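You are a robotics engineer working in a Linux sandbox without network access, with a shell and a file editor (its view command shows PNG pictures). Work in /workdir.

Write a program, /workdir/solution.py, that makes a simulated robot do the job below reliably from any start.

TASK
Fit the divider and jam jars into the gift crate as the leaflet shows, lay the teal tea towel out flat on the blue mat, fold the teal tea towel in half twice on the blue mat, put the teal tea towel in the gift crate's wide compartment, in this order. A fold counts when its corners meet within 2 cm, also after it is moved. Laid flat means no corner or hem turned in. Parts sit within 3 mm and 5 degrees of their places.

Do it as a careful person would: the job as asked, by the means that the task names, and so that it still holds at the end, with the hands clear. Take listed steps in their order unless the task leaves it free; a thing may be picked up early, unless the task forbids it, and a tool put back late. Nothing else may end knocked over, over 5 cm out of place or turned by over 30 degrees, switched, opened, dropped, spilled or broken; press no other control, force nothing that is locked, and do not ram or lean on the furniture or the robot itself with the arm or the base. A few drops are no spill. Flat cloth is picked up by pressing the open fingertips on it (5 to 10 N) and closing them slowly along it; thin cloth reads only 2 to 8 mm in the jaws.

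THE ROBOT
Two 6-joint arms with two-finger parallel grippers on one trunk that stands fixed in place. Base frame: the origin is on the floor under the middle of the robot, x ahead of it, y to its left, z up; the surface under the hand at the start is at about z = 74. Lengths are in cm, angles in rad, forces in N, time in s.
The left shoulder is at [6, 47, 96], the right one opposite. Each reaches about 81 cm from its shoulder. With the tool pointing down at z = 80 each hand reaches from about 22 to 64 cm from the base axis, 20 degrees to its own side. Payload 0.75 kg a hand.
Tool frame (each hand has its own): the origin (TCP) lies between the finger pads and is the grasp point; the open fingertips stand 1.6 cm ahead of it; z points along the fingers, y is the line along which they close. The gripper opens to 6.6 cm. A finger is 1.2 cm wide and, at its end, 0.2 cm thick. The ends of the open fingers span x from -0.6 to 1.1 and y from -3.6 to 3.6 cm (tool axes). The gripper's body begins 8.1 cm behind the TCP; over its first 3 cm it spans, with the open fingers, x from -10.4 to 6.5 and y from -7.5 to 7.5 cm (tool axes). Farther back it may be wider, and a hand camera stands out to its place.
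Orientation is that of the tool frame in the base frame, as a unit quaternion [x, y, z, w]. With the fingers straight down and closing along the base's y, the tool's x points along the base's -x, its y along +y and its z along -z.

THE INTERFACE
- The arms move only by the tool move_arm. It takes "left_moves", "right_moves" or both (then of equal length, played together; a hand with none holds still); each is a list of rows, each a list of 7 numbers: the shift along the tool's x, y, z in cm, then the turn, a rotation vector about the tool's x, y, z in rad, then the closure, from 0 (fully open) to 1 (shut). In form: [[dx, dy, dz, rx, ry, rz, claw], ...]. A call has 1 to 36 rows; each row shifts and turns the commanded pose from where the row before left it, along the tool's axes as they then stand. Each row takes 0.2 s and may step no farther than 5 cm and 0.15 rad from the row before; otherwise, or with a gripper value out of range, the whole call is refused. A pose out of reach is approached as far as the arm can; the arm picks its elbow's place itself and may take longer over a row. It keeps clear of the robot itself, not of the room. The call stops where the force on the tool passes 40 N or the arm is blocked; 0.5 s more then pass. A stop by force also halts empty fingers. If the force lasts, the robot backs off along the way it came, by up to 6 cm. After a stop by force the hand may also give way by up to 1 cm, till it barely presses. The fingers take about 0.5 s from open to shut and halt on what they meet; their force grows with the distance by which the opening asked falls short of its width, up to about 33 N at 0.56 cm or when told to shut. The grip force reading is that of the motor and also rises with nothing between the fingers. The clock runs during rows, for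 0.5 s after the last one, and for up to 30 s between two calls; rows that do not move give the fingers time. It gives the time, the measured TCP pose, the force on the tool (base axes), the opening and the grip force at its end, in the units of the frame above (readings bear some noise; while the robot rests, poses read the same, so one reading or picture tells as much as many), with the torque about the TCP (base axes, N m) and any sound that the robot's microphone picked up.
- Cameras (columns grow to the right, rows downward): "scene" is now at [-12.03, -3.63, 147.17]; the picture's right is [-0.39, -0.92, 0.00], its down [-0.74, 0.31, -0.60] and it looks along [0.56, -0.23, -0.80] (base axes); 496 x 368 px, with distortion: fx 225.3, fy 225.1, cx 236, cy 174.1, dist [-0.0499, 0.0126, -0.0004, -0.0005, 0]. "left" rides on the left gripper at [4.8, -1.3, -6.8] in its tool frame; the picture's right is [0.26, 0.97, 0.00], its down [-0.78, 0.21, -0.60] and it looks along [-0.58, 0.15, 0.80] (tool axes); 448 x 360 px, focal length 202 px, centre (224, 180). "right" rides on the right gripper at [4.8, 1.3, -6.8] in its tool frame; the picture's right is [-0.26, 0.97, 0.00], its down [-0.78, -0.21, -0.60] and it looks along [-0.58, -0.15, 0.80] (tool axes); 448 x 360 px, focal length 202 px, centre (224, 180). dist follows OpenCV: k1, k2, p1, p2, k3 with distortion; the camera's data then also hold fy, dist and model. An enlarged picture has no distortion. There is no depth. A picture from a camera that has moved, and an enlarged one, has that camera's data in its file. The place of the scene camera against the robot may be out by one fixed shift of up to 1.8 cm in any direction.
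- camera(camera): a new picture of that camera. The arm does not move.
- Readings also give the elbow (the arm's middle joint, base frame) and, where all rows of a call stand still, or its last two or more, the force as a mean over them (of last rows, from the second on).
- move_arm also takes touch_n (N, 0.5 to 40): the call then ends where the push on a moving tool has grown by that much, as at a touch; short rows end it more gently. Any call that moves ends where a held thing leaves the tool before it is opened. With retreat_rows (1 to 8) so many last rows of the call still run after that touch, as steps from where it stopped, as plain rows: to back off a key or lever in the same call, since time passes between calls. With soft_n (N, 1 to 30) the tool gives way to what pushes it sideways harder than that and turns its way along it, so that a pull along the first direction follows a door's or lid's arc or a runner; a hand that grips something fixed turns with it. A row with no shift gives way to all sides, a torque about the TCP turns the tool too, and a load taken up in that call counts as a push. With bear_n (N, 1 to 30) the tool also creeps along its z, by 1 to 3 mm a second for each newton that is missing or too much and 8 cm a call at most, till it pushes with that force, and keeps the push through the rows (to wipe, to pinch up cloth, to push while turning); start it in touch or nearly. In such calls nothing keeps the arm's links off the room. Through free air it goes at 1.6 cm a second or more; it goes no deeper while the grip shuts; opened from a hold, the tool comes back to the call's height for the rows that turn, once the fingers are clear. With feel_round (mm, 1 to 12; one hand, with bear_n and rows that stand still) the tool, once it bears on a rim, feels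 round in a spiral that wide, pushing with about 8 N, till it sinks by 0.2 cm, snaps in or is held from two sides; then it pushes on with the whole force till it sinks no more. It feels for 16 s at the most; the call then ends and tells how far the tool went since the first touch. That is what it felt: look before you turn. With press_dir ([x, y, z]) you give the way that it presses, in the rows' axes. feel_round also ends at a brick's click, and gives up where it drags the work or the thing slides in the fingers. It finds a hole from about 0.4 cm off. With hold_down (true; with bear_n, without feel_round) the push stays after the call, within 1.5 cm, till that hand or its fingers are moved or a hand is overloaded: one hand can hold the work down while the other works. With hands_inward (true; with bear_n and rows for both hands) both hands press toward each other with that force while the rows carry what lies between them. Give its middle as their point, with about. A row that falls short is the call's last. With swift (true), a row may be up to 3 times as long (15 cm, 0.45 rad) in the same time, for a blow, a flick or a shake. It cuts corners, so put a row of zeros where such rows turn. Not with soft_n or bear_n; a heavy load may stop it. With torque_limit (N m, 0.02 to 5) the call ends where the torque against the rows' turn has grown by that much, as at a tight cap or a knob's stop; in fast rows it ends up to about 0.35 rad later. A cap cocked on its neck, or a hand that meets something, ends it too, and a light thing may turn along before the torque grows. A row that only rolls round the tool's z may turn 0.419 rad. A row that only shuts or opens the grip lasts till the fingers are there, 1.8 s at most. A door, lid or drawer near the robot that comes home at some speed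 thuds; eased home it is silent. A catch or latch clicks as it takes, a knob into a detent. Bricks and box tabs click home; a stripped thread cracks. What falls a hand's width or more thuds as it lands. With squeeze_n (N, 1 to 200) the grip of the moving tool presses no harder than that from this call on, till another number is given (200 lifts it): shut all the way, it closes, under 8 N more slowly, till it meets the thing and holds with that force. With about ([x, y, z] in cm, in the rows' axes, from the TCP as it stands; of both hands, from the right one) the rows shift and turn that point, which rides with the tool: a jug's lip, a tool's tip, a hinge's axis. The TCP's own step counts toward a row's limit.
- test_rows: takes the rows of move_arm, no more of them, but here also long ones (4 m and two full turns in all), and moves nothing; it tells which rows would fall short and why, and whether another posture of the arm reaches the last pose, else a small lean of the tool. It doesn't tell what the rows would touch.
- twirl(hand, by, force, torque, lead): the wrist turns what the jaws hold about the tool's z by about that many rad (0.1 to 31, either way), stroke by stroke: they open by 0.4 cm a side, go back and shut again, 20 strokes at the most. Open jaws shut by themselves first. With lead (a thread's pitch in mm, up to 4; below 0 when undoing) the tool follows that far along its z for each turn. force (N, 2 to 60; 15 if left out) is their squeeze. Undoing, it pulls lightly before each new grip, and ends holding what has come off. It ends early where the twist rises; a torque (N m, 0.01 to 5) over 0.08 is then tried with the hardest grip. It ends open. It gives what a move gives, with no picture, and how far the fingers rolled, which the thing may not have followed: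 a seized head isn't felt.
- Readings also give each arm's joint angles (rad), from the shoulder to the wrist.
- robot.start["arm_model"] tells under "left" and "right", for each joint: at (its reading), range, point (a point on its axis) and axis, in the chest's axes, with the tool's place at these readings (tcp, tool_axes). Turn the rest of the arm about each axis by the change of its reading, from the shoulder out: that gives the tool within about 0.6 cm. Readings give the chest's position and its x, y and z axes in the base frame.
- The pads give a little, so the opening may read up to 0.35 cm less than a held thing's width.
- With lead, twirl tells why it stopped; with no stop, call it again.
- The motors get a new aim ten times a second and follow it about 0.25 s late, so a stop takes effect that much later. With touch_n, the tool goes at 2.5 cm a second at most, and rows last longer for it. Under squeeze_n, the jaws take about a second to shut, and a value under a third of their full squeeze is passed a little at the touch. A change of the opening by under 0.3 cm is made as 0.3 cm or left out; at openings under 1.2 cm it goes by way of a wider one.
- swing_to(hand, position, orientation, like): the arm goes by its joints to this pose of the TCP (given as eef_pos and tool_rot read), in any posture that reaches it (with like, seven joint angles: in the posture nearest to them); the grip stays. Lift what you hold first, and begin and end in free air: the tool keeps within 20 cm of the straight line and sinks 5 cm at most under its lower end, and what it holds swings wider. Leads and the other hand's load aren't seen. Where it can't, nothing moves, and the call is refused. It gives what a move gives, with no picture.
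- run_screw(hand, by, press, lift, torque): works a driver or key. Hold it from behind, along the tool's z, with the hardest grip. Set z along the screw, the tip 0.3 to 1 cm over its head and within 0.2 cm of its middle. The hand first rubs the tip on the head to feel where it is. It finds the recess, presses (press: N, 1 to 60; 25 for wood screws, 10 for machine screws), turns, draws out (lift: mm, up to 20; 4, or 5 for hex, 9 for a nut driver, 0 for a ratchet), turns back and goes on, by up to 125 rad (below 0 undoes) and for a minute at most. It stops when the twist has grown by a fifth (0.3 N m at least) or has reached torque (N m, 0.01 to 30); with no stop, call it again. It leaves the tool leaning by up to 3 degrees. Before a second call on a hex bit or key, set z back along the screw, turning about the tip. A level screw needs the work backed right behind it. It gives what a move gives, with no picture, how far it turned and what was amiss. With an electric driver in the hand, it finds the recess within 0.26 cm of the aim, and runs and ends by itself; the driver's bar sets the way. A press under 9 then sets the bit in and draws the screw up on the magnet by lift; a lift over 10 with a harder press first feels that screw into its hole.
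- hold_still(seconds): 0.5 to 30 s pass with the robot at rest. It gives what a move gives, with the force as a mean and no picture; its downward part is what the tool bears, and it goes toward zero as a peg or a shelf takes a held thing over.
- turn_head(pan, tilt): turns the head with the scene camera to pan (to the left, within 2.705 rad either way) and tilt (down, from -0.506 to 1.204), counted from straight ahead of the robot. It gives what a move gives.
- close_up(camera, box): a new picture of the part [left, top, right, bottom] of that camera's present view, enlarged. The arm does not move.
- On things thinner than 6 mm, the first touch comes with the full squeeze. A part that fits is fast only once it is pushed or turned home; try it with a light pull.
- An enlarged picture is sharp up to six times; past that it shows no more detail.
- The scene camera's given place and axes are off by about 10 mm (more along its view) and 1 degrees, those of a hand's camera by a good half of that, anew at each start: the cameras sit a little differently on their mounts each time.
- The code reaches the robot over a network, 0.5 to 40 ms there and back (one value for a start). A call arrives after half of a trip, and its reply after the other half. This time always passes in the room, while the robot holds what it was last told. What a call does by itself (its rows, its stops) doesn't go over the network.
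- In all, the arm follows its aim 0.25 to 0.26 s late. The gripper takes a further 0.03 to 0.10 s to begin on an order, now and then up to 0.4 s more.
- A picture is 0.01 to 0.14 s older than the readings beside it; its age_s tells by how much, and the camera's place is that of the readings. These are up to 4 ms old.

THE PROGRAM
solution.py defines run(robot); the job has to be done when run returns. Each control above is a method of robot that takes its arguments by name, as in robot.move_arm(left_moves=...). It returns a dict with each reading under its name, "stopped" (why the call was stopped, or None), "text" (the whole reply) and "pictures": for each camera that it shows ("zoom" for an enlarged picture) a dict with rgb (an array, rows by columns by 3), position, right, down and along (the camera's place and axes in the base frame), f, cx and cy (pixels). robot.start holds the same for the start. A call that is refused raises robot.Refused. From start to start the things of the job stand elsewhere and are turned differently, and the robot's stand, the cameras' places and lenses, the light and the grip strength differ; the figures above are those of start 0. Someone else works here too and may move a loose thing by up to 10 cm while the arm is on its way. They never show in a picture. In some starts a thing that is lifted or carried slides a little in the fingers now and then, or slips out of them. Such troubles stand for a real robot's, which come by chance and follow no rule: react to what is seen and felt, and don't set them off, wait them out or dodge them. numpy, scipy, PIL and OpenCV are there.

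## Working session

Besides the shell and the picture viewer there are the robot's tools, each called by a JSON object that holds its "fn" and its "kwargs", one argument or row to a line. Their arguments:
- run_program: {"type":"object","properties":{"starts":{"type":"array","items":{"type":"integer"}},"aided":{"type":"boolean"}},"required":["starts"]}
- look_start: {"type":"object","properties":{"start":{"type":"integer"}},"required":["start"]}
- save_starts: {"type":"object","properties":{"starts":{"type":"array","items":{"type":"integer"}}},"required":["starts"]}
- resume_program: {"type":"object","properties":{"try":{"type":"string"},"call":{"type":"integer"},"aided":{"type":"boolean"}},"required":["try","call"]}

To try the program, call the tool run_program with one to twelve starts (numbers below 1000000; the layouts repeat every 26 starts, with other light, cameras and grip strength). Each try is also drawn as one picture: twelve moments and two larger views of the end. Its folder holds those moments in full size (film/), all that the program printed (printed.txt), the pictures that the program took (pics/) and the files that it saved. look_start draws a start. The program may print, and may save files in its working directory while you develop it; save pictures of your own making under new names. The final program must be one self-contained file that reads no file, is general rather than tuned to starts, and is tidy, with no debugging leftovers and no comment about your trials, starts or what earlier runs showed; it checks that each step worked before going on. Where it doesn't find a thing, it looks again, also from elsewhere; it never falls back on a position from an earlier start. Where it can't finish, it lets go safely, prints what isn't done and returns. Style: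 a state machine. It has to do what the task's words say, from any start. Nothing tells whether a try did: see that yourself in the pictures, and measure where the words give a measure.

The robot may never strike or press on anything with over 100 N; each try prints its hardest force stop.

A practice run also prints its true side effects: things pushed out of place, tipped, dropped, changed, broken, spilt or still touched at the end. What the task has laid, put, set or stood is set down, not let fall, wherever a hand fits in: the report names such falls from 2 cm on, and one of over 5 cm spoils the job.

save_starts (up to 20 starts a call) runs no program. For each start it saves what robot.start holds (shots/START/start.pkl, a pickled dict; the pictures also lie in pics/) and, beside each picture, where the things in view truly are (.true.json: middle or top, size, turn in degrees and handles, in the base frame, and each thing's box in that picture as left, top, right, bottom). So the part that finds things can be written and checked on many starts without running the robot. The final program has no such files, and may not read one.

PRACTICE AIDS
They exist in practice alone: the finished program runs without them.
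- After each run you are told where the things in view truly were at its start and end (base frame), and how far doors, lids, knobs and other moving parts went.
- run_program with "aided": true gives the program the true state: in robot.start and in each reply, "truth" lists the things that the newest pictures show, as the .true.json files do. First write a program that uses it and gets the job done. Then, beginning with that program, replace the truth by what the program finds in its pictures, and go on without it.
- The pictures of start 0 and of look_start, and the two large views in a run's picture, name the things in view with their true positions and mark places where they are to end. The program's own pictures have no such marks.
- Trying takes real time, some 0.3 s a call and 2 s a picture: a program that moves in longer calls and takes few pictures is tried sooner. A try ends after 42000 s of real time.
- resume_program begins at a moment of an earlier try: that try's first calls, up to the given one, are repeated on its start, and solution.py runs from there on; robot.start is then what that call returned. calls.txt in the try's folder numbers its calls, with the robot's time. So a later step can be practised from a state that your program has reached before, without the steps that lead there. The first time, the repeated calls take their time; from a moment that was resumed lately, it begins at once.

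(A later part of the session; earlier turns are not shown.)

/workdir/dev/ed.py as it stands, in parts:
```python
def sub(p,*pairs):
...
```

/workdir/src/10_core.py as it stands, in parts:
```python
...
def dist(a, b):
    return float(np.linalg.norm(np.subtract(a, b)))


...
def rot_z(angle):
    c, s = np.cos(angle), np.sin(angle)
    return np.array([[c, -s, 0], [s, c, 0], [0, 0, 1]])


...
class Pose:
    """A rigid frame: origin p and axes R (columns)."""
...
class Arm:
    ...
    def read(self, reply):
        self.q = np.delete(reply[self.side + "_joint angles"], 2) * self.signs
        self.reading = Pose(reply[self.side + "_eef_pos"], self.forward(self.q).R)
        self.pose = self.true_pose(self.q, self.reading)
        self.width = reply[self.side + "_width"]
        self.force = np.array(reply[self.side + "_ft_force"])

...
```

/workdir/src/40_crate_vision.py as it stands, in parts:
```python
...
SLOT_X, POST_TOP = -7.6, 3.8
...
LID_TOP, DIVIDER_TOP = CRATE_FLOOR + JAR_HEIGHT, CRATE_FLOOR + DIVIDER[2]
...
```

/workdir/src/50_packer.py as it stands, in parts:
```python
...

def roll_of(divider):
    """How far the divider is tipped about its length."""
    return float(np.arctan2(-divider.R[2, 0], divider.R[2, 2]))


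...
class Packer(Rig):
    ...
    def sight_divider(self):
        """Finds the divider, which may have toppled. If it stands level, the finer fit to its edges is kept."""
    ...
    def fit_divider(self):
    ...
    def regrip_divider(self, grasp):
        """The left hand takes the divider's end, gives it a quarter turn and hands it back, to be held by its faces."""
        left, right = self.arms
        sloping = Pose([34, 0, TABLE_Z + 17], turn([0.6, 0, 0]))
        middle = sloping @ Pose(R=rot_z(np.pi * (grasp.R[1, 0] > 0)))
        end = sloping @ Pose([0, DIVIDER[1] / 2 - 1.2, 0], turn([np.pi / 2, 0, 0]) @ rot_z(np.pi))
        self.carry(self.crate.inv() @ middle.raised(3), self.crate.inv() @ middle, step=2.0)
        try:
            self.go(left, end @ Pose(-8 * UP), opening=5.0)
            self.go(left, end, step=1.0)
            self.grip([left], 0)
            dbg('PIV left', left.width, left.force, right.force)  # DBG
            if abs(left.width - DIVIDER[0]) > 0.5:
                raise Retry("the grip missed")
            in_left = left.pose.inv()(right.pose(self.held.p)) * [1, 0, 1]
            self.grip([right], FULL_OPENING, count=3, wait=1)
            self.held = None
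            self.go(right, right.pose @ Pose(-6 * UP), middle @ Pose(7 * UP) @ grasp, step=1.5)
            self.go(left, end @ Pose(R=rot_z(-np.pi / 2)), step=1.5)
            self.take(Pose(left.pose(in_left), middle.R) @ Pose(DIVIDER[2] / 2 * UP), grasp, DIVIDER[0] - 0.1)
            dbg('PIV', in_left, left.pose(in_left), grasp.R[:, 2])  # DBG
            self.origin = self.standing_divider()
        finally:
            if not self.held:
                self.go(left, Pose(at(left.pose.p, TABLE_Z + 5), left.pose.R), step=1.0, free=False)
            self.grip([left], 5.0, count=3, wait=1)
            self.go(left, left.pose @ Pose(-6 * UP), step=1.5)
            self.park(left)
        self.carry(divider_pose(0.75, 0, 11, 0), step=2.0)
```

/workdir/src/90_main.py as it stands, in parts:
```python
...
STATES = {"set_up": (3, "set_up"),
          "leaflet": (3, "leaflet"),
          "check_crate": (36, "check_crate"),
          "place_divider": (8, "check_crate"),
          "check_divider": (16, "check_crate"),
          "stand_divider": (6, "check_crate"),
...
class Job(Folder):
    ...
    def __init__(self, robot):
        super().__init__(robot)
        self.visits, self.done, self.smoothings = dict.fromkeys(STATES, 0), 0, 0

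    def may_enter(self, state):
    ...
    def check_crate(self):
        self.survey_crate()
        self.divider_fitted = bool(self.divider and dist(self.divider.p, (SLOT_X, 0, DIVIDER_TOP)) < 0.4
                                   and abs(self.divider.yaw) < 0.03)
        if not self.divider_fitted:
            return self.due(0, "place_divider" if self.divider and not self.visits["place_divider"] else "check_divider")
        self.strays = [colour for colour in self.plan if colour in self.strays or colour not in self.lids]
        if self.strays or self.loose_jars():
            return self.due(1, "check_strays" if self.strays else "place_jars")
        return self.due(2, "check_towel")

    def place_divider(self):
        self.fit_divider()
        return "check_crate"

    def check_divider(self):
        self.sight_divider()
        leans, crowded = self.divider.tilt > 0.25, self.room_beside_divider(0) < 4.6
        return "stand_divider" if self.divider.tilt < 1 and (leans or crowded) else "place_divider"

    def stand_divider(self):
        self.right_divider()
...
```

```bash
cd /workdir && cat > tmp/e.py <<'EOF'
exec(open('/workdir/dev/ed.py').read())
sub('src/50_packer.py',
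('''        middle = sloping @ Pose(R=rot_z(np.pi * (grasp.R[1, 0] > 0)))
''','''        half_turn = np.pi * (grasp.R[1, 0] > 0)
        middle = sloping @ Pose(R=rot_z(half_turn))
'''),
('end @ Pose(R=rot_z(-np.pi / 2))','end @ Pose(R=rot_z(half_turn - np.pi / 2))'),
('def roll_of(divider):','''def in_slots(divider):
    return bool(divider and dist(divider.p, (SLOT_X, 0, DIVIDER_TOP)) < 0.4 and abs(divider.yaw) < 0.03)


def roll_of(divider):'''))
sub('src/90_main.py',
(('        self.divider_fitted = bool(','        if not self.divider_fitted:'),'''        self.divider_fitted = self.divider_seated and in_slots(self.divider)
'''),
('''        self.fit_divider()
''','''        self.fit_divider()
        self.divider_seated = True
'''),
('''        self.sight_divider()
''','''        self.sight_divider()
        self.divider_seated = in_slots(self.divider)
        if self.divider_seated:
            return "check_crate"
'''),
('''        self.visits, self.done, self.smoothings = dict.fromkeys(STATES, 0), 0, 0
''','''        self.visits, self.done, self.smoothings, self.divider_seated = dict.fromkeys(STATES, 0), 0, 0, False
'''))
EOF
python3 tmp/e.py; cp -r src tmp/src_237; bash dev/mk.sh full dev/tw.py; cat src/60_towel_vision.py src/70_folder.py | grep -v "# DBG" | head -330
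```

```text
# ---------------------------------------------------------------- the towel as seen from above

TOWEL = np.array([45.0, 33.0])
CLOTH_Z = TABLE_Z + 0.1
CHECK, STRIPE = 5.85, 2.0
FIRST_STRIPE = {True: 5.6, False: 4.05}
QUADRANTS = np.array([[1, 1], [-1, 1], [-1, -1], [1, -1]])


def is_teal(rgb):
    r, g, b = np.moveaxis(rgb, -1, 0)
    return (g - r > 0.3 * g) & (np.abs(g - b) < 0.45 * (g - r)) & (g > 40)


def teal_at(view, points):
    pixels = view.project(points)
    return is_teal(view.sample(cv2.GaussianBlur(view.rgb, (0, 0), 0.7), pixels)) & view.sees(pixels)


def rumpled_share(teal, pitch):
    """The share of the cloth on this raster in which the checks do not keep to straight rows and columns."""
    shares = []
    for angle in range(-12, 13):
        checks = ndimage.rotate(opened(teal, 1), angle, order=0)
        cloth = closed(checks, 1.6 / pitch)
        regular = np.outer(*(checks.sum(axis=k) > 0.4 * cloth.sum(axis=k) for k in (1, 0)))
        shares.append(opened((regular != checks) & cloth, 1).sum() / max(cloth.sum(), 1))
    return min(shares)


class Corner:
    """A point of the outline that looks like a corner of the towel. `sides` lead away from it, backward and forward
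    along the outline; `hems` tells for each whether it is white, as two of the towel's four edges are."""

    def __init__(self, index, p, sides, score, hems):
        self.index, self.p, self.sides, self.score, self.hems = index, p, sides, score, hems
        self.inward = unit(sides.sum(axis=0))


class Cloth:
    """The towel's mask and outline (anticlockwise, a point every STEP cm) on a raster of the table top."""
    PITCH, STEP = 0.15, 0.25

    def __init__(self, points, top, mask):
        self.points, self.mask, self.teal = points, mask, is_teal(top)
        self.tealness = (top[..., 1] - top[..., 0]) / (top[..., 1] + 1)
        self.outline = self.trace()

    def trace(self):
        contour = max(cv2.findContours(self.mask.astype(np.uint8), cv2.RETR_EXTERNAL, cv2.CHAIN_APPROX_NONE)[0], key=len)
        line = ndimage.gaussian_filter1d(self.points[contour[:, 0, 1], contour[:, 0, 0]], 1.0, axis=0, mode="wrap")
        if cv2.contourArea(line.astype(np.float32), oriented=True) < 0:
            line = line[::-1]
        run = np.cumsum(np.linalg.norm(line - np.roll(line, 1, axis=0), axis=1))
        return np.array([np.interp(np.arange(0, run[-1], self.STEP), run, v, period=run[-1]) for v in line.T]).T

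    def sample(self, image, xy):
        cells = np.moveaxis((np.asarray(xy) - self.points[0, 0]) / self.PITCH, -1, 0)
        return ndimage.map_coordinates(image.astype(np.float32), cells, order=1)

    def surroundings(self):
        """The middle and half size of a box around the cloth."""
        low, high = self.outline.min(axis=0), self.outline.max(axis=0)
        return (low + high) / 2, (high - low) / 2 + 6

    def reach_along(self, starts, way):
        """How far the cloth's edge lies beyond these points."""
        steps = np.arange(-6, 10, 0.1)
        inside = self.sample(self.mask, starts[:, None] + steps[:, None] * way) > 0.5
        return float(np.median(np.where(inside, steps, steps[0]).max(axis=1)))

    def near_side(self, y):
        """The x at which the checks end toward the robot, within half a check of this y."""
        checks = self.points[self.teal & self.mask]
        return np.percentile(checks[np.abs(checks[:, 1] - y) < CHECK / 2, 0], 3) - 0.55

    def corners(self):
        """The outline's sharp points, those whose checks run as at a corner of the towel first."""
        back, ahead = (unit(np.roll(self.outline, k * int(2.5 / self.STEP), axis=0) - self.outline) for k in (1, -1))
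        bend = wrap(np.arctan2(*ahead.T[::-1]) - np.arctan2(*-back.T[::-1]))
        peaks = np.flatnonzero((bend > 0.7) & (bend == ndimage.maximum_filter1d(bend, int(4 / self.STEP), mode="wrap")))
        return sorted((self.corner_at(k) for k in peaks), key=lambda corner: -corner.score)

    def corner_near(self, xy):
        corner = min(self.corners(), key=lambda corner: dist(corner.p, xy), default=None)
        if corner is None or dist(corner.p, xy) > 5:
            raise Retry("a corner of the towel is not where it was")
        return corner

    def corner_at(self, index):
        p, n = self.outline[index], len(self.outline)
        sides = np.array([unit(self.outline[(index + k * int(3.5 / self.STEP)) % n]
                               - self.outline[(index + k * int(0.75 / self.STEP)) % n]) for k in (-1, 1)])
        grid = plan_points((3.4, 3.4), (3.2, 3.2), 0.2)
        best = (-1.0, None)
        for turns in itertools.product((-0.2, 0, 0.2), repeat=2):
            axes = np.array([along(heading(side) + a) for side, a in zip(sides, turns)])
            patch = self.sample(np.clip(self.tealness, 0.15, 0.5), p + grid @ axes).ravel()
            for hems, *scales in itertools.product(itertools.product((True, False), repeat=2), *[(0.85, 1.0)] * 2):
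                stripes = [np.abs(wrap((grid[..., k] / scales[k] - FIRST_STRIPE[hems[k]]) * 2 * np.pi / CHECK))
                           < np.pi * STRIPE / CHECK for k in (0, 1)]
                white = (stripes[0] | stripes[1]).ravel()
                score = -unit(patch - patch.mean()) @ unit(white - white.mean())
                best = max(best, (score - 0.15 * np.abs(turns).sum() - 0.3 * (2 - sum(scales)), hems))
        return Corner(index, p, sides, *best)

    def rectangle(self, size=None):
        """The level pose (x along the longer side) and size of the rectangle that fits the outline best."""
        middle, sides, angle = cv2.minAreaRect(self.outline.astype(np.float32))
        yaw = np.radians(angle) + np.pi / 2 * (sides[1] > sides[0])

        def misfit(x):
            local = level_pose(x[:2], x[2]).inv()(at(self.outline, TABLE_Z))[:, :2]
            return np.max(np.abs(local) - (x[3:] if size is None else size) / 2, axis=1)

        x = least_squares(misfit, np.r_[middle, yaw, max(sides), min(sides)], loss="cauchy", f_scale=0.3).x
        return level_pose(x[:2], x[2]), x[3:]

    def quad(self, way):
        """The outermost points [near, far] at the start and at the end of the cloth, which runs along `way`."""
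        return np.array([[self.outline[np.argmax(self.outline @ (end * way + side * across(way)))]
                          for side in (-1, 1)] for end in (-1, 1)])

    def flaw(self, pose, size):
        """How far at the most the outline and this rectangle stray from each other."""
        local = pose.inv()(at(self.outline, TABLE_Z))[:, :2]
        corners = np.linalg.norm(local[:, None] - QUADRANTS * size / 2, axis=-1).min(axis=0)
        return max(np.abs(np.max(np.abs(local) - size / 2, axis=1)).max(), corners.max() - 0.3)

    def edges(self):
        """The lengths of its two ends and of its two sides, and how far it is from being a rectangle."""
        pose, size = self.rectangle()
        quad = self.quad(along(pose.yaw))
        return [dist(*end) for end in quad], [dist(*side) for side in quad.swapaxes(0, 1)], self.flaw(pose, size)

    def dog_ears(self):
        """The corners that are turned in, and so cut off: each crease's middle, the way inward from it and its length."""
        ears = []
        for inward in unit(QUADRANTS @ self.rectangle()[0].R[:2, :2].T):
            depth = self.outline @ inward
            tip, crease = (self.outline[depth < depth.min() + d] for d in (0.6, 1.0))
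            if np.ptp(tip @ across(inward)) > 3:
                ears.append((crease.mean(axis=0), inward, np.ptp(crease @ across(inward)) - 0.8))
        return ears

    def is_flat(self, short, uneven):
        """Whether it lies open with no edge much shorter than the towel's."""
        ends, sides, flaw = self.edges()
        return min(ends) > TOWEL[1] - short and min(sides) > TOWEL[0] - short - 1 and flaw < uneven

    def is_folded(self, times):
        """Corners that miss each other make the folded towel longer or wider by half of their gap."""
        ends, sides, flaw = self.edges()
        return abs(max(ends) - TOWEL[1] / 2) < 1.2 and abs(max(sides) - TOWEL[0] / times) < 1.4 and flaw < 1.6


def find_cloth(view, mat, centre, half):
    """The towel within centre ± half: its teal checks, with the white between and around them."""
    pitch = Cloth.PITCH
    points = plan_points(centre, half, pitch)
    pixels = view.project(at(points, CLOTH_Z))
    seen, top = view.sees(pixels), view.sample(cv2.GaussianBlur(view.rgb, (0, 0), 0.7), pixels)
    teal = opened(is_teal(top) & seen, 2)
    if not teal.any():
        return None
    beyond = np.max(np.abs(view.onto(pixels) - mat) - MAT_HALF, axis=-1)
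    on_mat, on_table = (beyond < -0.3) & seen, (beyond > 0.3) & seen
    near = ndimage.distance_transform_edt(~teal) * pitch < np.where(on_mat, 2.8, 1.7)
    near &= ~has_colour(top, *WOOD[:2], 0.35)
    bare = (on_table & ~near & is_pale(top)).astype(np.float32)
    table, weight = (cv2.blur(image, (80, 80)) for image in (top[..., 1] * bare, bare))
    mask = closed(teal | near & (top[..., 1] * weight > 1.14 * table), 1.5 / pitch)
    if np.any(on_mat & ~near):
        blueness = (top[..., 2] - top[..., 1]) / (top[..., 2] + top[..., 1] + 1)
        limit = (np.median(blueness[on_mat & ~near]) + np.median(blueness[mask])) / 2
        mask = np.where(on_mat, near & (blueness < limit), mask & (blueness < limit))
    mask = closed(mask, 2) | closed(mask, 2.5 / pitch) & on_table
    labels, count = ndimage.label(opened(ndimage.binary_fill_holes(mask), 2))
    mask = labels == np.argmax(np.bincount(labels[teal], minlength=count + 2)[1:]) + 1
    return Cloth(points, top, mask) if mask.sum() * pitch ** 2 > 10 else None


# ---------------------------------------------------------------- handling the towel

EMPTY = 0.07
EASY_REACH, FAR_REACH = 54.5, 63.0
LANDING = ((-1.5, 4.5), (0.5, 2.6), (0.4, 1.6), (0, 0.5))
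STROKE_ROLL = 0.02
INSET, OVERHANG, WIPE_LAG = 6.0, 2.4, 1.0
RIGHTWARD = np.array([0.0, -1.0])
SCOOP = ((1.3, 0.2, 0.25, 6), (3, 2, 0.6, 6), (3.2, 0.4, 0.7, 5.5), (3, 0.3, 0.8, 4.5))


def lean_of(pose):
    return float(np.arccos(np.clip(-pose.R[2, 2], -1, 1)))


def lowest_edge(pose):
    """Where along the tool's x the fingertips bear on the mat."""
    return float(np.interp(pose.R[2, 0], [-0.06, 0.06], [1.1, -0.6]))


def routes_of(stops):
    """Turns a series of {arm: pose} into {arm: poses}."""
    stops = list(stops)
    return {arm: [stop[arm] for stop in stops] for arm in stops[0]}


class CornerGrip:
    """A way to pinch a corner. The outer fingertip starts at `start` from its tip and sweeps along `inward`, which
    is a mix of the corner's two edges."""

    def __init__(self, arm, corner, mix, side):
        self.arm, self.tip, self.inward = arm, corner.p, unit(mix @ corner.sides)
        self.start, self.bite = (1.7 - 0.7 * np.array(mix)) @ corner.sides, 4.0 if all(mix) else 4.5
        self.yaw = heading(self.inward) + side * np.pi / 2
        self.cost = None

    def spot(self, tip, spin):
        return tip + rot_z(spin)[:2, :2] @ (self.start + self.bite * self.inward)


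class Folder(Packer):
    """Spreads and folds the towel. Heights are those of the fingertips over the mat."""

    def __init__(self, robot):
        super().__init__(robot)
        self.cloth = self.fetched = None

    # -- looking

    def survey_towel(self):
        self.park()
        centre, half = np.array([47.0, -5.0]), np.array([30.0, 60.0])
        self.cloth = self.search(lambda view: find_cloth(view, self.mat, centre, half), centre, half)
        if self.cloth is None:
            raise Retry("the towel is not in view")
        self.sight_cloth(*self.cloth.surroundings())
        return self.cloth

    def sight_cloth(self, centre, half):
        cloth = find_cloth(self.survey(centre, half), self.mat, centre, half)
        if cloth is None:
            raise Retry("the towel is not where it was")
        self.cloth = cloth

    def teal_on_mat(self, points):
        """Which points of a raster on the mat show teal."""
        low, high = points.min(axis=(0, 1)), points.max(axis=(0, 1))
        return teal_at(self.survey((low + high) / 2, np.maximum((high - low) / 2, 12)), at(points, CLOTH_Z))

    def table_edge(self, x):
        """The y at which the table ends to the left of the mat: there the picture falls off to the darker floor."""
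        centre, half = (x, self.mat[1] + MAT_HALF[1] + 20), (8, 14)
        view, points = self.survey(centre, half), plan_points(centre, half, 0.1)
        red = np.median(view.sample(view.rgb[..., 0], view.project(at(points, TABLE_Z))), axis=0)
        return points[0, ndimage.gaussian_filter1d(red, 2, order=1).argmin(), 1]

    def check_unmoved(self):
        outside = ndimage.distance_transform_edt(~self.cloth.mask & ~self.cloth.teal) * Cloth.PITCH > 0.8
        strayed = np.sum(opened(self.teal_on_mat(self.cloth.points), 2) & outside) * Cloth.PITCH ** 2
        if strayed > 8:
            raise Retry("the towel is not where it was")

    # -- poses

    def tool(self, arm, xy, height, yaw, lean=(0.0, 0.0), level=False):
        """The pose that has the fingertips at this place, pitched about the closing line if something is in its way."""
        for pitch in sorted(np.linspace(-0.25, 0.25, 11), key=abs):
            pose = arm.reach(at(xy, CLOTH_Z + height), yaw, lean + pitch * along(yaw), level, 0.08 if height < 1 else 0.03)
            if pose and self.is_clear(pose):
                return pose.raised(-lowest_edge(pose) * pose.R[2, 0])
        raise Retry("the towel is out of reach")

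    def blade(self, arm, xy, height, inward, roll, width):
        """The pose, rolled back from `inward`, that has the lower fingertip at this place."""
        tip = at(xy, CLOTH_Z + height) + at(inward * np.cos(roll), np.sin(roll)) * width / 2
        yaw = heading(across(inward) * np.sign(across(inward)[0]))
        for lean in np.arange(0, 0.5, 0.02):
            R = turn(np.cross(at(inward, 0), UP) * roll) @ pointing_down(yaw, lean * along(yaw))
            pose = Pose(tip - FINGERTIP * R[:, 2], R)
            if arm.margin(pose) > 0.04 and arm.inverse(pose)[2] > 0.9 and self.is_clear(pose):
                return pose.raised(-lowest_edge(pose) * R[2, 0])
        raise Retry("the towel is out of reach")

    def held_corner(self, grip, tip, height, spin):
        """The tool's pose with the pinched corner's tip over `tip`, turned by `spin` from how it lay."""
        return self.tool(grip.arm, grip.spot(tip, spin), height, grip.yaw + spin, level=height < 3)

    def corner_grips(self, arm, corner, stops, mixes):
        """The grips that can pinch the corner and take it through the stops (tip, height, spin), the best first."""
        stops, options = [(corner.p, 0, 0), *stops], []
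        for (rank, mix), side in itertools.product(enumerate(mixes), (-1, 1)):
            grip = CornerGrip(arm, corner, mix, side)
            try:
                first = self.held_corner(grip, *stops[0])
                grip.start = grip.start - 0.6 * lowest_edge(first) * first.R[:2, 0]
                poses = [self.held_corner(grip, *stop) for stop in stops]
            except Retry:
                continue
            rolls = np.array([arm.inverse(pose)[5] for pose in poses])
            if lean_of(poses[0]) < 0.6 and np.all(np.abs(np.diff(rolls + [spin for *_, spin in stops])) < np.pi):
                grip.cost = 0.4 * rank + lean_of(poses[0]) + 0.5 * lean_of(poses[-1]) + 0.01 * np.abs(rolls).max()
                options.append(grip)
        return sorted(options, key=lambda grip: grip.cost)

    # -- gripping

    def stroke(self, stops, openings, force, leave=1.5 * UP):
        """Presses the fingertips on the cloth and takes them through the stops ({arm: pose}) and their openings."""
        first, rows, wait = stops[0], {}, 7
        self.move({arm: [pose.raised(9), pose.raised(3)] for arm, pose in first.items()}, opening=openings[0])
        if not any(EMPTY < arm.width < 1.2 for arm in self.arms):
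            self.check_unmoved()
        self.move({arm: [pose.raised(0.9)] for arm, pose in first.items()}, step=1.0)
        for arm, poses in routes_of([first] * wait + stops).items():
            lead = first[arm].R.T @ arm.command.R
            rows[arm] = arm.rows([Pose(arm.command.p + pose.p - first[arm].p, pose.R @ lead) for pose in poses],
                                 map(claw_for, [openings[0]] * wait + list(openings)))
        self.send(rows, bear_n=force, press_dir=np.mean([arm.command.R.T @ -UP for arm in rows], axis=0).tolist())
        for arm, pose in stops[-1].items():
            self.jump(arm, pose.shifted(leave))

    def wipe(self, pulls, count=14):
        """Slides the cloth over the mat under the fingertips; `pulls` is {arm: (spot, shift)}."""

        def route(arm, spot, shift):
            return first_that_works(lambda yaw: [self.tool(arm, xy, 0, yaw, level=True) for xy in np.linspace(spot, spot + shift, count)],
```

```bash
cd /workdir && cat src/60_towel_vision.py src/70_folder.py | grep -v "# DBG" | tail -n +331
```

```text
                                    heading(spot - arm.shoulder[:2]) + np.array([0, 2.7, -2.7]))

        routes = [route(arm, *pull) for arm, pull in pulls.items()]
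        self.stroke([dict(zip(pulls, poses)) for poses in zip(*routes)], [1.5] * count, 3)

    def close_on(self, poses_at, opening, force):
        """Shuts the fingers slowly along the cloth; poses_at gives {arm: pose} for an opening."""
        openings = opening * np.r_[np.linspace(1, 0, 15), 0, 0]
        self.stroke([poses_at(width) for width in openings], openings, force)

    def pinch(self, grip):
        """The inner fingertip stays put, a hair higher than the outer one, which sweeps the corner toward it."""
        meeting = self.held_corner(grip, grip.tip, 0, 0)

        def poses_at(width):
            roll = 0.05 / max(width, 1.5)
            R = turn(np.cross(at(grip.inward, 0), UP) * roll) @ meeting.R
            return {grip.arm: Pose(meeting(FINGERTIP * UP) + at(-grip.inward, roll) * width / 2 - FINGERTIP * R[:, 2], R)}

        self.close_on(poses_at, grip.bite, 5)
        return grip.arm.width > EMPTY

    def pinch_corner(self, grip):
        """A pinch that misses may shift the corner, so it is looked for again before a wider one."""
        for grip.bite in grip.bite + np.array([0, 1.5, 0.7]):
            if self.pinch(grip):
                break
            self.park(grip.arm)
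            self.sight_cloth(*self.cloth.surroundings())
            grip.tip = self.cloth.corner_near(grip.tip).p
        self.check_cloth(grip.arm)

    def pin(self, arm, spot, away):
        """Holds the cloth down with the shut fingers, the hand leaning back toward `away` and its own shoulder."""
        leans = [-0.8 * unit(away + share * unit(arm.shoulder[:2] - spot)) for share in (0, 0.5, 1, 2, 10)]
        axes = [pointing_down(heading(across(lean) * np.sign(across(lean)[0])), lean) for lean in leans]
        for spot in spot + np.outer(np.arange(0, 7), away):
            pose = max((Pose(at(spot, CLOTH_Z) - FINGERTIP * R[:, 2], R) for R in axes), key=lambda p: min(arm.margin(p), 0.3))
            if arm.margin(pose) > 0.02:
                break
        else:
            raise Retry("the towel is out of reach")
        self.go(arm, pose.shifted(at(8 * away, 9)), pose.raised(3), opening=0)
        self.go(arm, pose.raised(1.2), step=0.6)
        self.press(arm, 3, np.zeros((8, 3)), [0] * 8, hold_down=True)

    def unpin(self, arm, away):
        self.go(arm, arm.pose.raised(3), arm.pose.shifted(at(15 * away, 12)), step=1.5, free=False)
        self.jump(arm, arm.pose)
        self.park(arm)

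    def glide(self, arm, pose, *keys):
        """Takes the hand evenly through pose(*key) for these keys, whose last number is the fingers' opening."""
        keys = [*np.concatenate([np.linspace(a, b, 7)[1:] for a, b in zip(keys, keys[1:])]), keys[-1]]
        self.send({arm: arm.rows(arm.commands([pose(*key) for key in keys]), [claw_for(key[-1]) for key in keys])})

    def take_hems(self, arm, helper, near, far, inward, bite):
        """Scoops the lower finger under all layers of the folded towel's end, next to the crease at the corner `far`,
        where they stand highest, slides it toward the free corners and shuts. The helper pins the towel meanwhile."""
        nearward, aside = unit(near - far), dist(near, far) - INSET

        def pose(aside, depth, height, roll, width):
            return self.blade(arm, far + depth * inward + aside * nearward, height, inward, roll, width)

        scoop, ready = [(1.5, *key) for key in SCOOP], (aside, bite, 0.3, 0.8, 4.5)
        self.stroke([{arm: pose(1.5, depth, 0, 0.25, 6)} for depth in np.linspace(-1.2, 1, 9)], [6] * 9, 2, at(0.3 * inward, 0.2))
        self.glide(arm, pose, *scoop)
        self.pin(helper, far + 8.5 * inward + 2.5 * nearward, inward)
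        self.glide(arm, pose, *np.linspace(scoop[-1], (aside, *SCOOP[-1]), 3), ready)
        self.glide(arm, pose, ready, (aside, bite, 0.6, 0.8, 0))
        self.unpin(helper, inward)
        self.check_cloth(arm)

    def check_cloth(self, *arms):
        if not all(EMPTY < arm.width < 1.2 for arm in arms):
            raise Retry("the towel is not in the fingers")

    def draw(self, routes, step):
        """Moves the hands that hold the towel."""
        self.move(routes, step=step)
        self.check_cloth(*routes)

    def lift_end(self, arm, poses, corner, outward):
        """Lifts the gripped end of the folded towel; if a layer of its free corner stays on the mat, it is laid back."""
        start = arm.pose
        self.draw({arm: poses}, 1.5)
        patch = corner + plan_points((1.8, 2.5), (1, 1.5), 0.2) @ [-outward, along(0)]
        share = self.teal_on_mat(patch).mean()
        if share > 0.08:
            self.draw({arm: [*poses[-2::-1], start]}, 1.0)
            self.slip_off([arm], outward, 5.5)
            raise Retry("the fingers missed a layer of the towel")

    def settle(self):
        """Lets the hanging cloth stop swinging."""
        self.note(self.robot.hold_still(seconds=1.5))

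    def slip_off(self, arms, way, length=4.0):
        """Opens the fingers with the lower one staying put, and draws that one out from under the cloth."""
        shares, rows = np.linspace(0, 1, 6)[1:], {}
        for arm in arms:
            lift = arm.command.R[:, 1] * np.sign(arm.command.R[:, 1] @ at(-way, 1))
            rows[arm] = arm.rows([arm.command.shifted(1.25 * lift * t) for t in shares], map(claw_for, 2.5 * shares))
        self.send(rows)
        path = [at(out * way, up) for out, up in ((length - 1.5, 0.8), (length, 3), (length, 8))]
        self.move({arm: [arm.within_reach(arm.pose.shifted(shift)) for shift in path] for arm in arms}, step=1.0)

    def smooth_out(self, *grips):
        """Opens the fingers on the mat so that the outer ones stroke the pinched pleats flat and draw the hem taut."""
        shares = np.r_[np.zeros(6), np.linspace(0, 1, 13)[1:], 1]
        middle, rows = np.mean([grip.arm.tip for grip in grips], axis=0), {}
        for grip in grips:
            arm, opening = grip.arm, min(FULL_OPENING, grip.bite + 1.5)
            outward = -along(heading(grip.inward) + arm.yaw - grip.yaw)
            stroke = at(outward * (opening / 2 + 0.5) + 0.02 * (arm.tip - middle)[:2], 0)
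            tilted = Pose(arm.command.p, turn(np.cross(UP, at(outward, 0)) * STROKE_ROLL) @ arm.command.R)
            rows[arm] = arm.rows([tilted.shifted(stroke * t) for t in shares], map(claw_for, opening * shares))
        self.send(rows, bear_n=4)
        for arm in rows:
            self.jump(arm, arm.pose.raised(4))

    def put_cloth_down(self):
        """Lowers whatever cloth the hands still hold onto the mat, and opens them."""
        arms, place = [arm for arm in self.arms if EMPTY < arm.width < 1.2], self.free_place()
        if arms:
            spots = {arm: np.clip(arm.tip[:2], place - (13, 15), place + (0, 22)) for arm in arms}
            self.move({arm: [arm.reach(at(xy, z), arm.yaw) or arm.pose for z in (arm.tip[2] + 1, CLOTH_Z + 1.2)]
                       for arm, xy in spots.items()}, step=1.5, free=False)
            self.grip(arms, 4, count=5)

    # -- spreading

    def slide_corner(self, arm, corner, goal):
        """Wipes a corner over the mat under the fingertips, which leaves no crease in it."""
        spin = wrap(heading(corner.p - goal) - heading(corner.inward))
        stops = [(corner.p + t * (goal - corner.p), 0, spin * t) for t in np.linspace(0, 1, 27)]
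        grips = self.corner_grips(arm, corner, stops, [(1, 1)])
        if not grips:
            raise Retry("the towel is out of reach")
        grip, grip.bite, self.fetched = grips[0], 1.5, goal
        self.stroke([{arm: self.held_corner(grip, *stop)} for stop in stops], [1.5] * len(stops), 4)
        self.go(arm, arm.pose.raised(4))

    def draw_nearer(self, arm, corner):
        """Wipes the cloth next to a corner that is out of reach toward the shoulder."""
        spots = self.cloth.points[ndimage.distance_transform_edt(self.cloth.mask) * Cloth.PITCH > 2]
        beyond = np.maximum(np.linalg.norm(spots - arm.shoulder[:2], axis=1) - FAR_REACH, 0)
        spot = spots[np.argmin(np.linalg.norm(spots - corner.p, axis=1) + 10 * beyond)]
        self.wipe({arm: (spot, unit(arm.shoulder[:2] - spot) * min(8, dist(corner.p, arm.shoulder[:2]) + 2 - FAR_REACH))})

    def lay_plans(self, first, second, place, way):
        """Grips and stops for lifting the towel by two corners and laying it down along x (`way` is 1) or back."""
        drop, start = TOWEL[1] - 5, np.clip(place[0] - way * TOWEL[1] / 2, 27, 57)
        end = place[0] + TOWEL[1] / 2 - 1.5 if way > 0 else min(place[0] - TOWEL[1] / 2 + 1.5, start - 29.5)
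        chord, options = heading(second.p - first.p), []
        for corner, side in ((first, -1), (second, 1)):
            spin = wrap(way * np.pi / 2 - chord) + wrap(chord + np.pi / 2 + side * np.pi / 4 - heading(corner.inward))
            y = place[1] + way * side * (TOWEL[0] / 2 + 0.2)
            lift = [(corner.p + t * ((start, y) - corner.p), height, t * spin)
                    for t, height in ((0.05, 8), (0.5, 22), (1, drop + 3))]
            lay = [((x, y), height, spin) for x, height in (
                (start, drop + 1.5), (start + way * 10, drop - 3), (end - way * 11, drop / 2),
                *((end + way * x, height) for x, height in LANDING))]
            grips = self.corner_grips(self.left if way * side > 0 else self.right, corner, lift + lay,
                                      [(0, 1)[::side], (1, 1)])
            options.append([(grip, lift, lay) for grip in grips])
        return sorted(itertools.product(*options), key=lambda plan: sum(grip.cost for grip, _, _ in plan))

    def has_room(self, plan):
        """Whether the grippers' bodies stay well apart while they pinch their corners."""
        first, second = (self.held_corner(grip, grip.tip, 0, 0)(np.r_[HAND_BODY, HAND_BODY - 6 * UP]) for grip, _, _ in plan)
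        return np.linalg.norm(first[:, None] - second, axis=-1).min() > 4.5

    def lay_out(self, plan):
        for grip, _, _ in plan:
            self.pinch_corner(grip)
        self.draw({grip.arm: [self.held_corner(grip, *stop) for stop in lift] for grip, lift, _ in plan}, 2.5)
        self.settle()
        self.draw({grip.arm: [self.held_corner(grip, *stop) for stop in lay] for grip, _, lay in plan}, 1.5)
        self.smooth_out(*(grip for grip, _, _ in plan))

    def free_place(self):
        """Where the towel's middle is to lie, its long side along y: on the mat and clear of the crate."""
        corners = QUADRANTS * CRATE_HALF
        rim = self.crate(at(np.linspace(corners, np.roll(corners, 1, axis=0), 30).reshape(-1, 2), 0))
        x = min(45.0, self.mat[0] + 3)
        edge = rim[np.abs(rim[:, 0] - x) < TOWEL[1] / 2 + 2, 1].max(initial=-np.inf)
        tightest = edge + 0.8 + TOWEL[0] / 2
        return np.array([x, max(np.clip(max(-2, tightest + 1.2), self.mat[1] - 2.5, self.mat[1] + 2.5), tightest)])

    def corner_pairs(self):
        """Pairs of corners that seem to share a long edge, the likeliest first; the cloth lies to the left of it."""
        corners, pairs = self.cloth.corners(), []
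        for first, second in itertools.permutations(corners, 2):
            run = {c: (c.index - first.index) % len(self.cloth.outline) * Cloth.STEP for c in corners}
            skipped = max([c.score for c in corners if 0 < run[c] < run[second]], default=0)
            score = (first.score + second.score + 0.1 * (first.hems[1] == second.hems[0]) - max(skipped - 0.4, 0)
                     - 0.03 * max(0, 30 - run[second], run[second] - 49) - 0.012 * max(0, 42 - run[second]))
            if not 30 < run[second] < min(35, 1.12 * dist(first.p, second.p)):
                pairs.append((score, first, second))
        return sorted(pairs, key=lambda pair: -pair[0])

    def spread_further(self):
        """Lays the towel out by two corners, or first brings one of them within reach or away from the other."""
        pairs = self.corner_pairs()[:3]
        if self.fetched is not None:
            pairs.sort(key=lambda pair: dist(pair[1].p, self.fetched) > 3)
        self.fetched = None
        for _, first, second in pairs:
            way = 1 if along(heading(second.p - first.p) - 0.9)[0] > 0 else -1
            shoulder, x = self.right.shoulder[:2], np.clip(first.p[0] + 1, 31, 37)
            if way > 0 and first.p[0] < 50 and dist(first.p, shoulder) > EASY_REACH + 3:
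                return self.slide_corner(self.left, first, np.array([x, shoulder[1] + np.sqrt(EASY_REACH ** 2 - (x - shoulder[0]) ** 2)]))
            plans = self.lay_plans(first, second, self.free_place(), way)
            for plan in filter(self.has_room, plans):
                return self.lay_out(plan)
            if plans and dist(first.p, second.p) < 28:
                return self.slide_corner(plans[0][0][0].arm, first, np.array([max(30, first.p[0] - 4), first.p[1] - 6 * way]))
            if not plans and way > 0 and dist(second.p, self.left.shoulder[:2]) > FAR_REACH:
                return self.draw_nearer(self.left, second)
        raise Retry("no two corners of the towel are within reach")

    def lying(self):
        """The cloth's middle, the way along it to the right, and its size."""
        pose, size = self.cloth.rectangle()
        return pose.p[:2], along(pose.yaw) * -np.sign(np.sin(pose.yaw)), size

    def pull_taut(self):
        """Wipes the corners of the worse long edge apart and outward, which unrolls its hem and flattens humps."""
        middle, way = self.cloth.rectangle(TOWEL)[0].p[:2], self.lying()[1]
        axes = np.array([way, across(way)])

        def flaw(side):
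            edge = middle + np.linspace((-1, side), (1, side), 40) * TOWEL / 2 @ axes
            return np.linalg.norm(edge[:, None] - self.cloth.outline, axis=-1).min(axis=1).max()

        side, pulls = max((-1, 1), key=flaw), {}
        for arm, end, corner in zip(self.arms, (-1, 1), self.cloth.quad(way)[:, (side + 1) // 2]):
            outward = axes * [[end], [side]]
            lack = np.maximum(TOWEL / 2 - outward @ (corner - middle), 0)
            pulls[arm] = corner - (2.2, 1.2) @ outward, (lack + (1.1, 0.5)) @ outward
        self.wipe(pulls)

    def unroll_corner(self):
        """Wipes the cloth inward from a corner that is tucked under, so that it rolls out."""
        crease, inward, width = self.cloth.dog_ears()[0]
        self.wipe({self.left if inward[1] < 0 else self.right: (crease + (3 + width / 2) * inward, 0.85 * width * inward)}, 20)

    # -- folding

    def fold_lengthwise(self):
        """Lifts the towel by the middles of its short edges, so that it hangs doubled, and lays it down hems first."""
        left, right = self.cloth.quad(self.lying()[1]).mean(axis=1)
        middle, way = (left + right) / 2, unit(right - left)

        def plan(option):
            flip, y = option

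            def hands(middle, height, way=(0.0, -1.0), trail=0.0, stretch=0.15):
                half = np.multiply(way, dist(left, right) / 2 - 1.6 + stretch)
                return {arm: self.tool(arm, middle + side * half, height, heading(way) + yaw, -trail * across(way), True)
                        for arm, side, yaw in zip(self.arms, (-1, 1), (0, flip))}

            return hands(middle, 0, way, stretch=0), [hands(middle, 7, way), hands(middle, 17.5, way), hands((24, y), 17.5)], [
                hands((x, y), height, trail=trail) for x, height, trail in (
                    (24, 15.5, 0), (32.5, 12.5, 0.05), (38.75, 6.5, 0.3), (43, 2.5, 0.5), (45, 0.8, 0.5))]

        gather, lift, lay = first_that_works(plan, list(itertools.product((np.pi, 0), self.free_place()[1] + np.arange(6))))
        self.close_on(lambda _: gather, 5, 6)
        self.check_cloth(*self.arms)
        self.draw(routes_of(lift), 2.5)
        self.settle()
        self.draw(routes_of(lay), 1.5)
        self.slip_off(self.arms, along(0))

    def overhang(self, edge):
        """Slides the strip to the left till its end juts over the table's edge; the hand ends beyond that."""
        middle, way, size = self.lying()
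        arm, end = self.left, self.cloth.quad(way)[0].mean(axis=0)
        shift = np.array([0, edge + OVERHANG + WIPE_LAG - end[1]])
        self.wipe({arm: (end + (OVERHANG + 2.5) * way, shift)}, 27)
        self.go(arm, arm.pose.raised(6), self.blade(arm, (end[0], edge + 8), 5, RIGHTWARD, 1.2, 4), opening=4)
        self.sight_cloth(middle + shift, size[::-1] / 2 + 6)

    def take_overhang(self, x, edge, jut):
        """Takes the jutting end by its faces, the lower finger rising under it."""
        arm, out = self.left, max(0.9, jut - 1.7)

        def pose(out, height, width):
            return self.blade(arm, (x, edge + out), height, RIGHTWARD, 1.2, width)

        self.go(arm, pose(7, 2, 4), pose(5, -2.5, 4), pose(0.7, -2.5, 4), step=1.0)
        self.glide(arm, pose, (0.7, -2.5, 4), (out, -0.4, 3), (out, -0.1, 0))
        self.check_cloth(arm)

    def fold_crosswise(self):
        """Rolls the strip's left end over onto its right one."""
        arm, height, (middle, _, size) = self.left, 5.0, self.lying()
        edge = self.table_edge(middle[0])
        self.overhang(edge)
        way = self.lying()[1]
        corner = self.cloth.quad(way)[1, 0]
        corner = corner + self.cloth.reach_along(corner + np.outer(np.arange(1, 5, 0.5), across(way)), way) * way
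        near, corner[0] = self.cloth.near_side(edge - 2), self.cloth.near_side(corner[1] + 4)
        self.take_overhang(near + INSET, edge, corner[1] + size[0] - edge)
        start = arm.tip[:2]
        inset, bite = start[0] - near, size[0] - (corner - start) @ way
        end = corner + (inset + 0.1) * across(way) - (bite + 1.0) * way
        self.draw({arm: [self.blade(arm, start, 1, way, 0.8, 0), self.tool(arm, start + way, 2, heading(across(way)))]}, 1.5)

        def roll_to(stops, step):
            self.draw({arm: [self.tool(arm, xy, z, heading(across(way)), -trail * way) for xy, z, trail in stops]}, step)

        roll_to([(start + 1.5 * way, 0.7 * height, 0.2), (start + 5 * way, height, 0.5), (start + 15 * way, height, 0.5),
                 (end - 10 * way, height, 0.4), (end - 2 * way, height, 0.3)], 1.5)
        for _ in range(4):
            self.sight_cloth(corner + inset * across(way), (14, 14))
            crept = self.cloth.reach_along(corner + np.outer(np.arange(1, 5, 0.5), across(way)), way) * way
            corner, end = corner + crept, end + crept
            if (end - arm.tip[:2]) @ way < 1.3:
                break
            roll_to([(end - 0.8 * way, height, 0.3)], 1.0)
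        roll_to([(end, 1.2, 0.3)], 1.0)
        self.slip_off([arm], way)

    # -- stowing

    def too_far_left(self):
        """By how much the folded towel juts over the mat's left edge or lies beyond the right hand's reach."""
        y = self.cloth.outline[:, 1]
        return max(y.max() - self.mat[1] - MAT_HALF[1], y.min() + 2)

    def slide_right(self):
        way = self.lying()[1]
        spot = self.cloth.quad(way)[1].mean(axis=0) - 4.5 * way
        self.wipe({self.left: (spot, (self.too_far_left() + 1.5 + WIPE_LAG) * RIGHTWARD)}, 20)

    def stow_plan(self, offset):
        """Tool poses that lay the hanging towel along the wide compartment, and the way they lead. The towel's middle
        hangs `offset` cm toward the tool's yaw from the fingers."""
        arm, plans = self.right, []
        for side, facing in itertools.product((-1, 1), repeat=2):
            way = side * self.crate.R[:2, 1]
            try:
                poses = [self.tool(arm, self.crate([WIDE_X - facing * offset, side * y, 0]), CRATE_FLOOR + height,
                                   heading(facing * self.crate.R[:2, 0]), -trail * way) for y, height, trail in (
                    (-14, 30, 0), (-14, 23, 0), (-11, 19, 0), (-9, 17, 0), (-2, 9.5, 0.1), (5, 3, 0.2), (7, 1.2, 0.2))]
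            except Retry:
                continue
            plans.append((abs(arm.inverse(poses[0])[5]) + 2 * (side == facing), poses, way))
        if not plans:
            raise Retry("the wide compartment is out of reach")
        return min(plans, key=lambda plan: plan[0])[1:]

    def stow(self):
        arm, way = self.right, self.lying()[1]
        near, far = self.cloth.quad(way)[1]
        (hang, *lay), onward = self.stow_plan(dist(near, far) / 2 - INSET - 0.7)
        self.take_hems(arm, self.left, near, far, -way, 3.7)
        lift = [self.tool(arm, arm.tip[:2] - back * way, height, heading(across(way)))
                for back, height in ((0.5, 4), (5, 12), (10, 22), (10, 30))]
        self.lift_end(arm, lift[:2], near, way)
        self.draw({arm: [*lift[2:], hang]}, 1.5)
        self.settle()
        self.draw({arm: lay}, 1.2)
        self.slip_off([arm], onward)

    def shows_stowed_towel(self, view):
        """Whether the towel lies smooth in the wide compartment, with nothing of it over the rim."""
        pitch = 0.2
        points = plan_points((WIDE_X, 0), WIDE_HALF + 6, pitch)
        outside = np.any(np.abs(points - (WIDE_X, 0)) > WIDE_HALF + 0.6, axis=-1)
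        on_floor, on_rim = (teal_at(view, self.crate(at(points, z))) for z in (CRATE_FLOOR + 0.5, CRATE_RIM))
        return (on_floor.sum() * pitch ** 2 > 110 and opened(on_rim & outside, 1).sum() * pitch ** 2 < 4
                and rumpled_share(on_floor, pitch) < 0.07)
```

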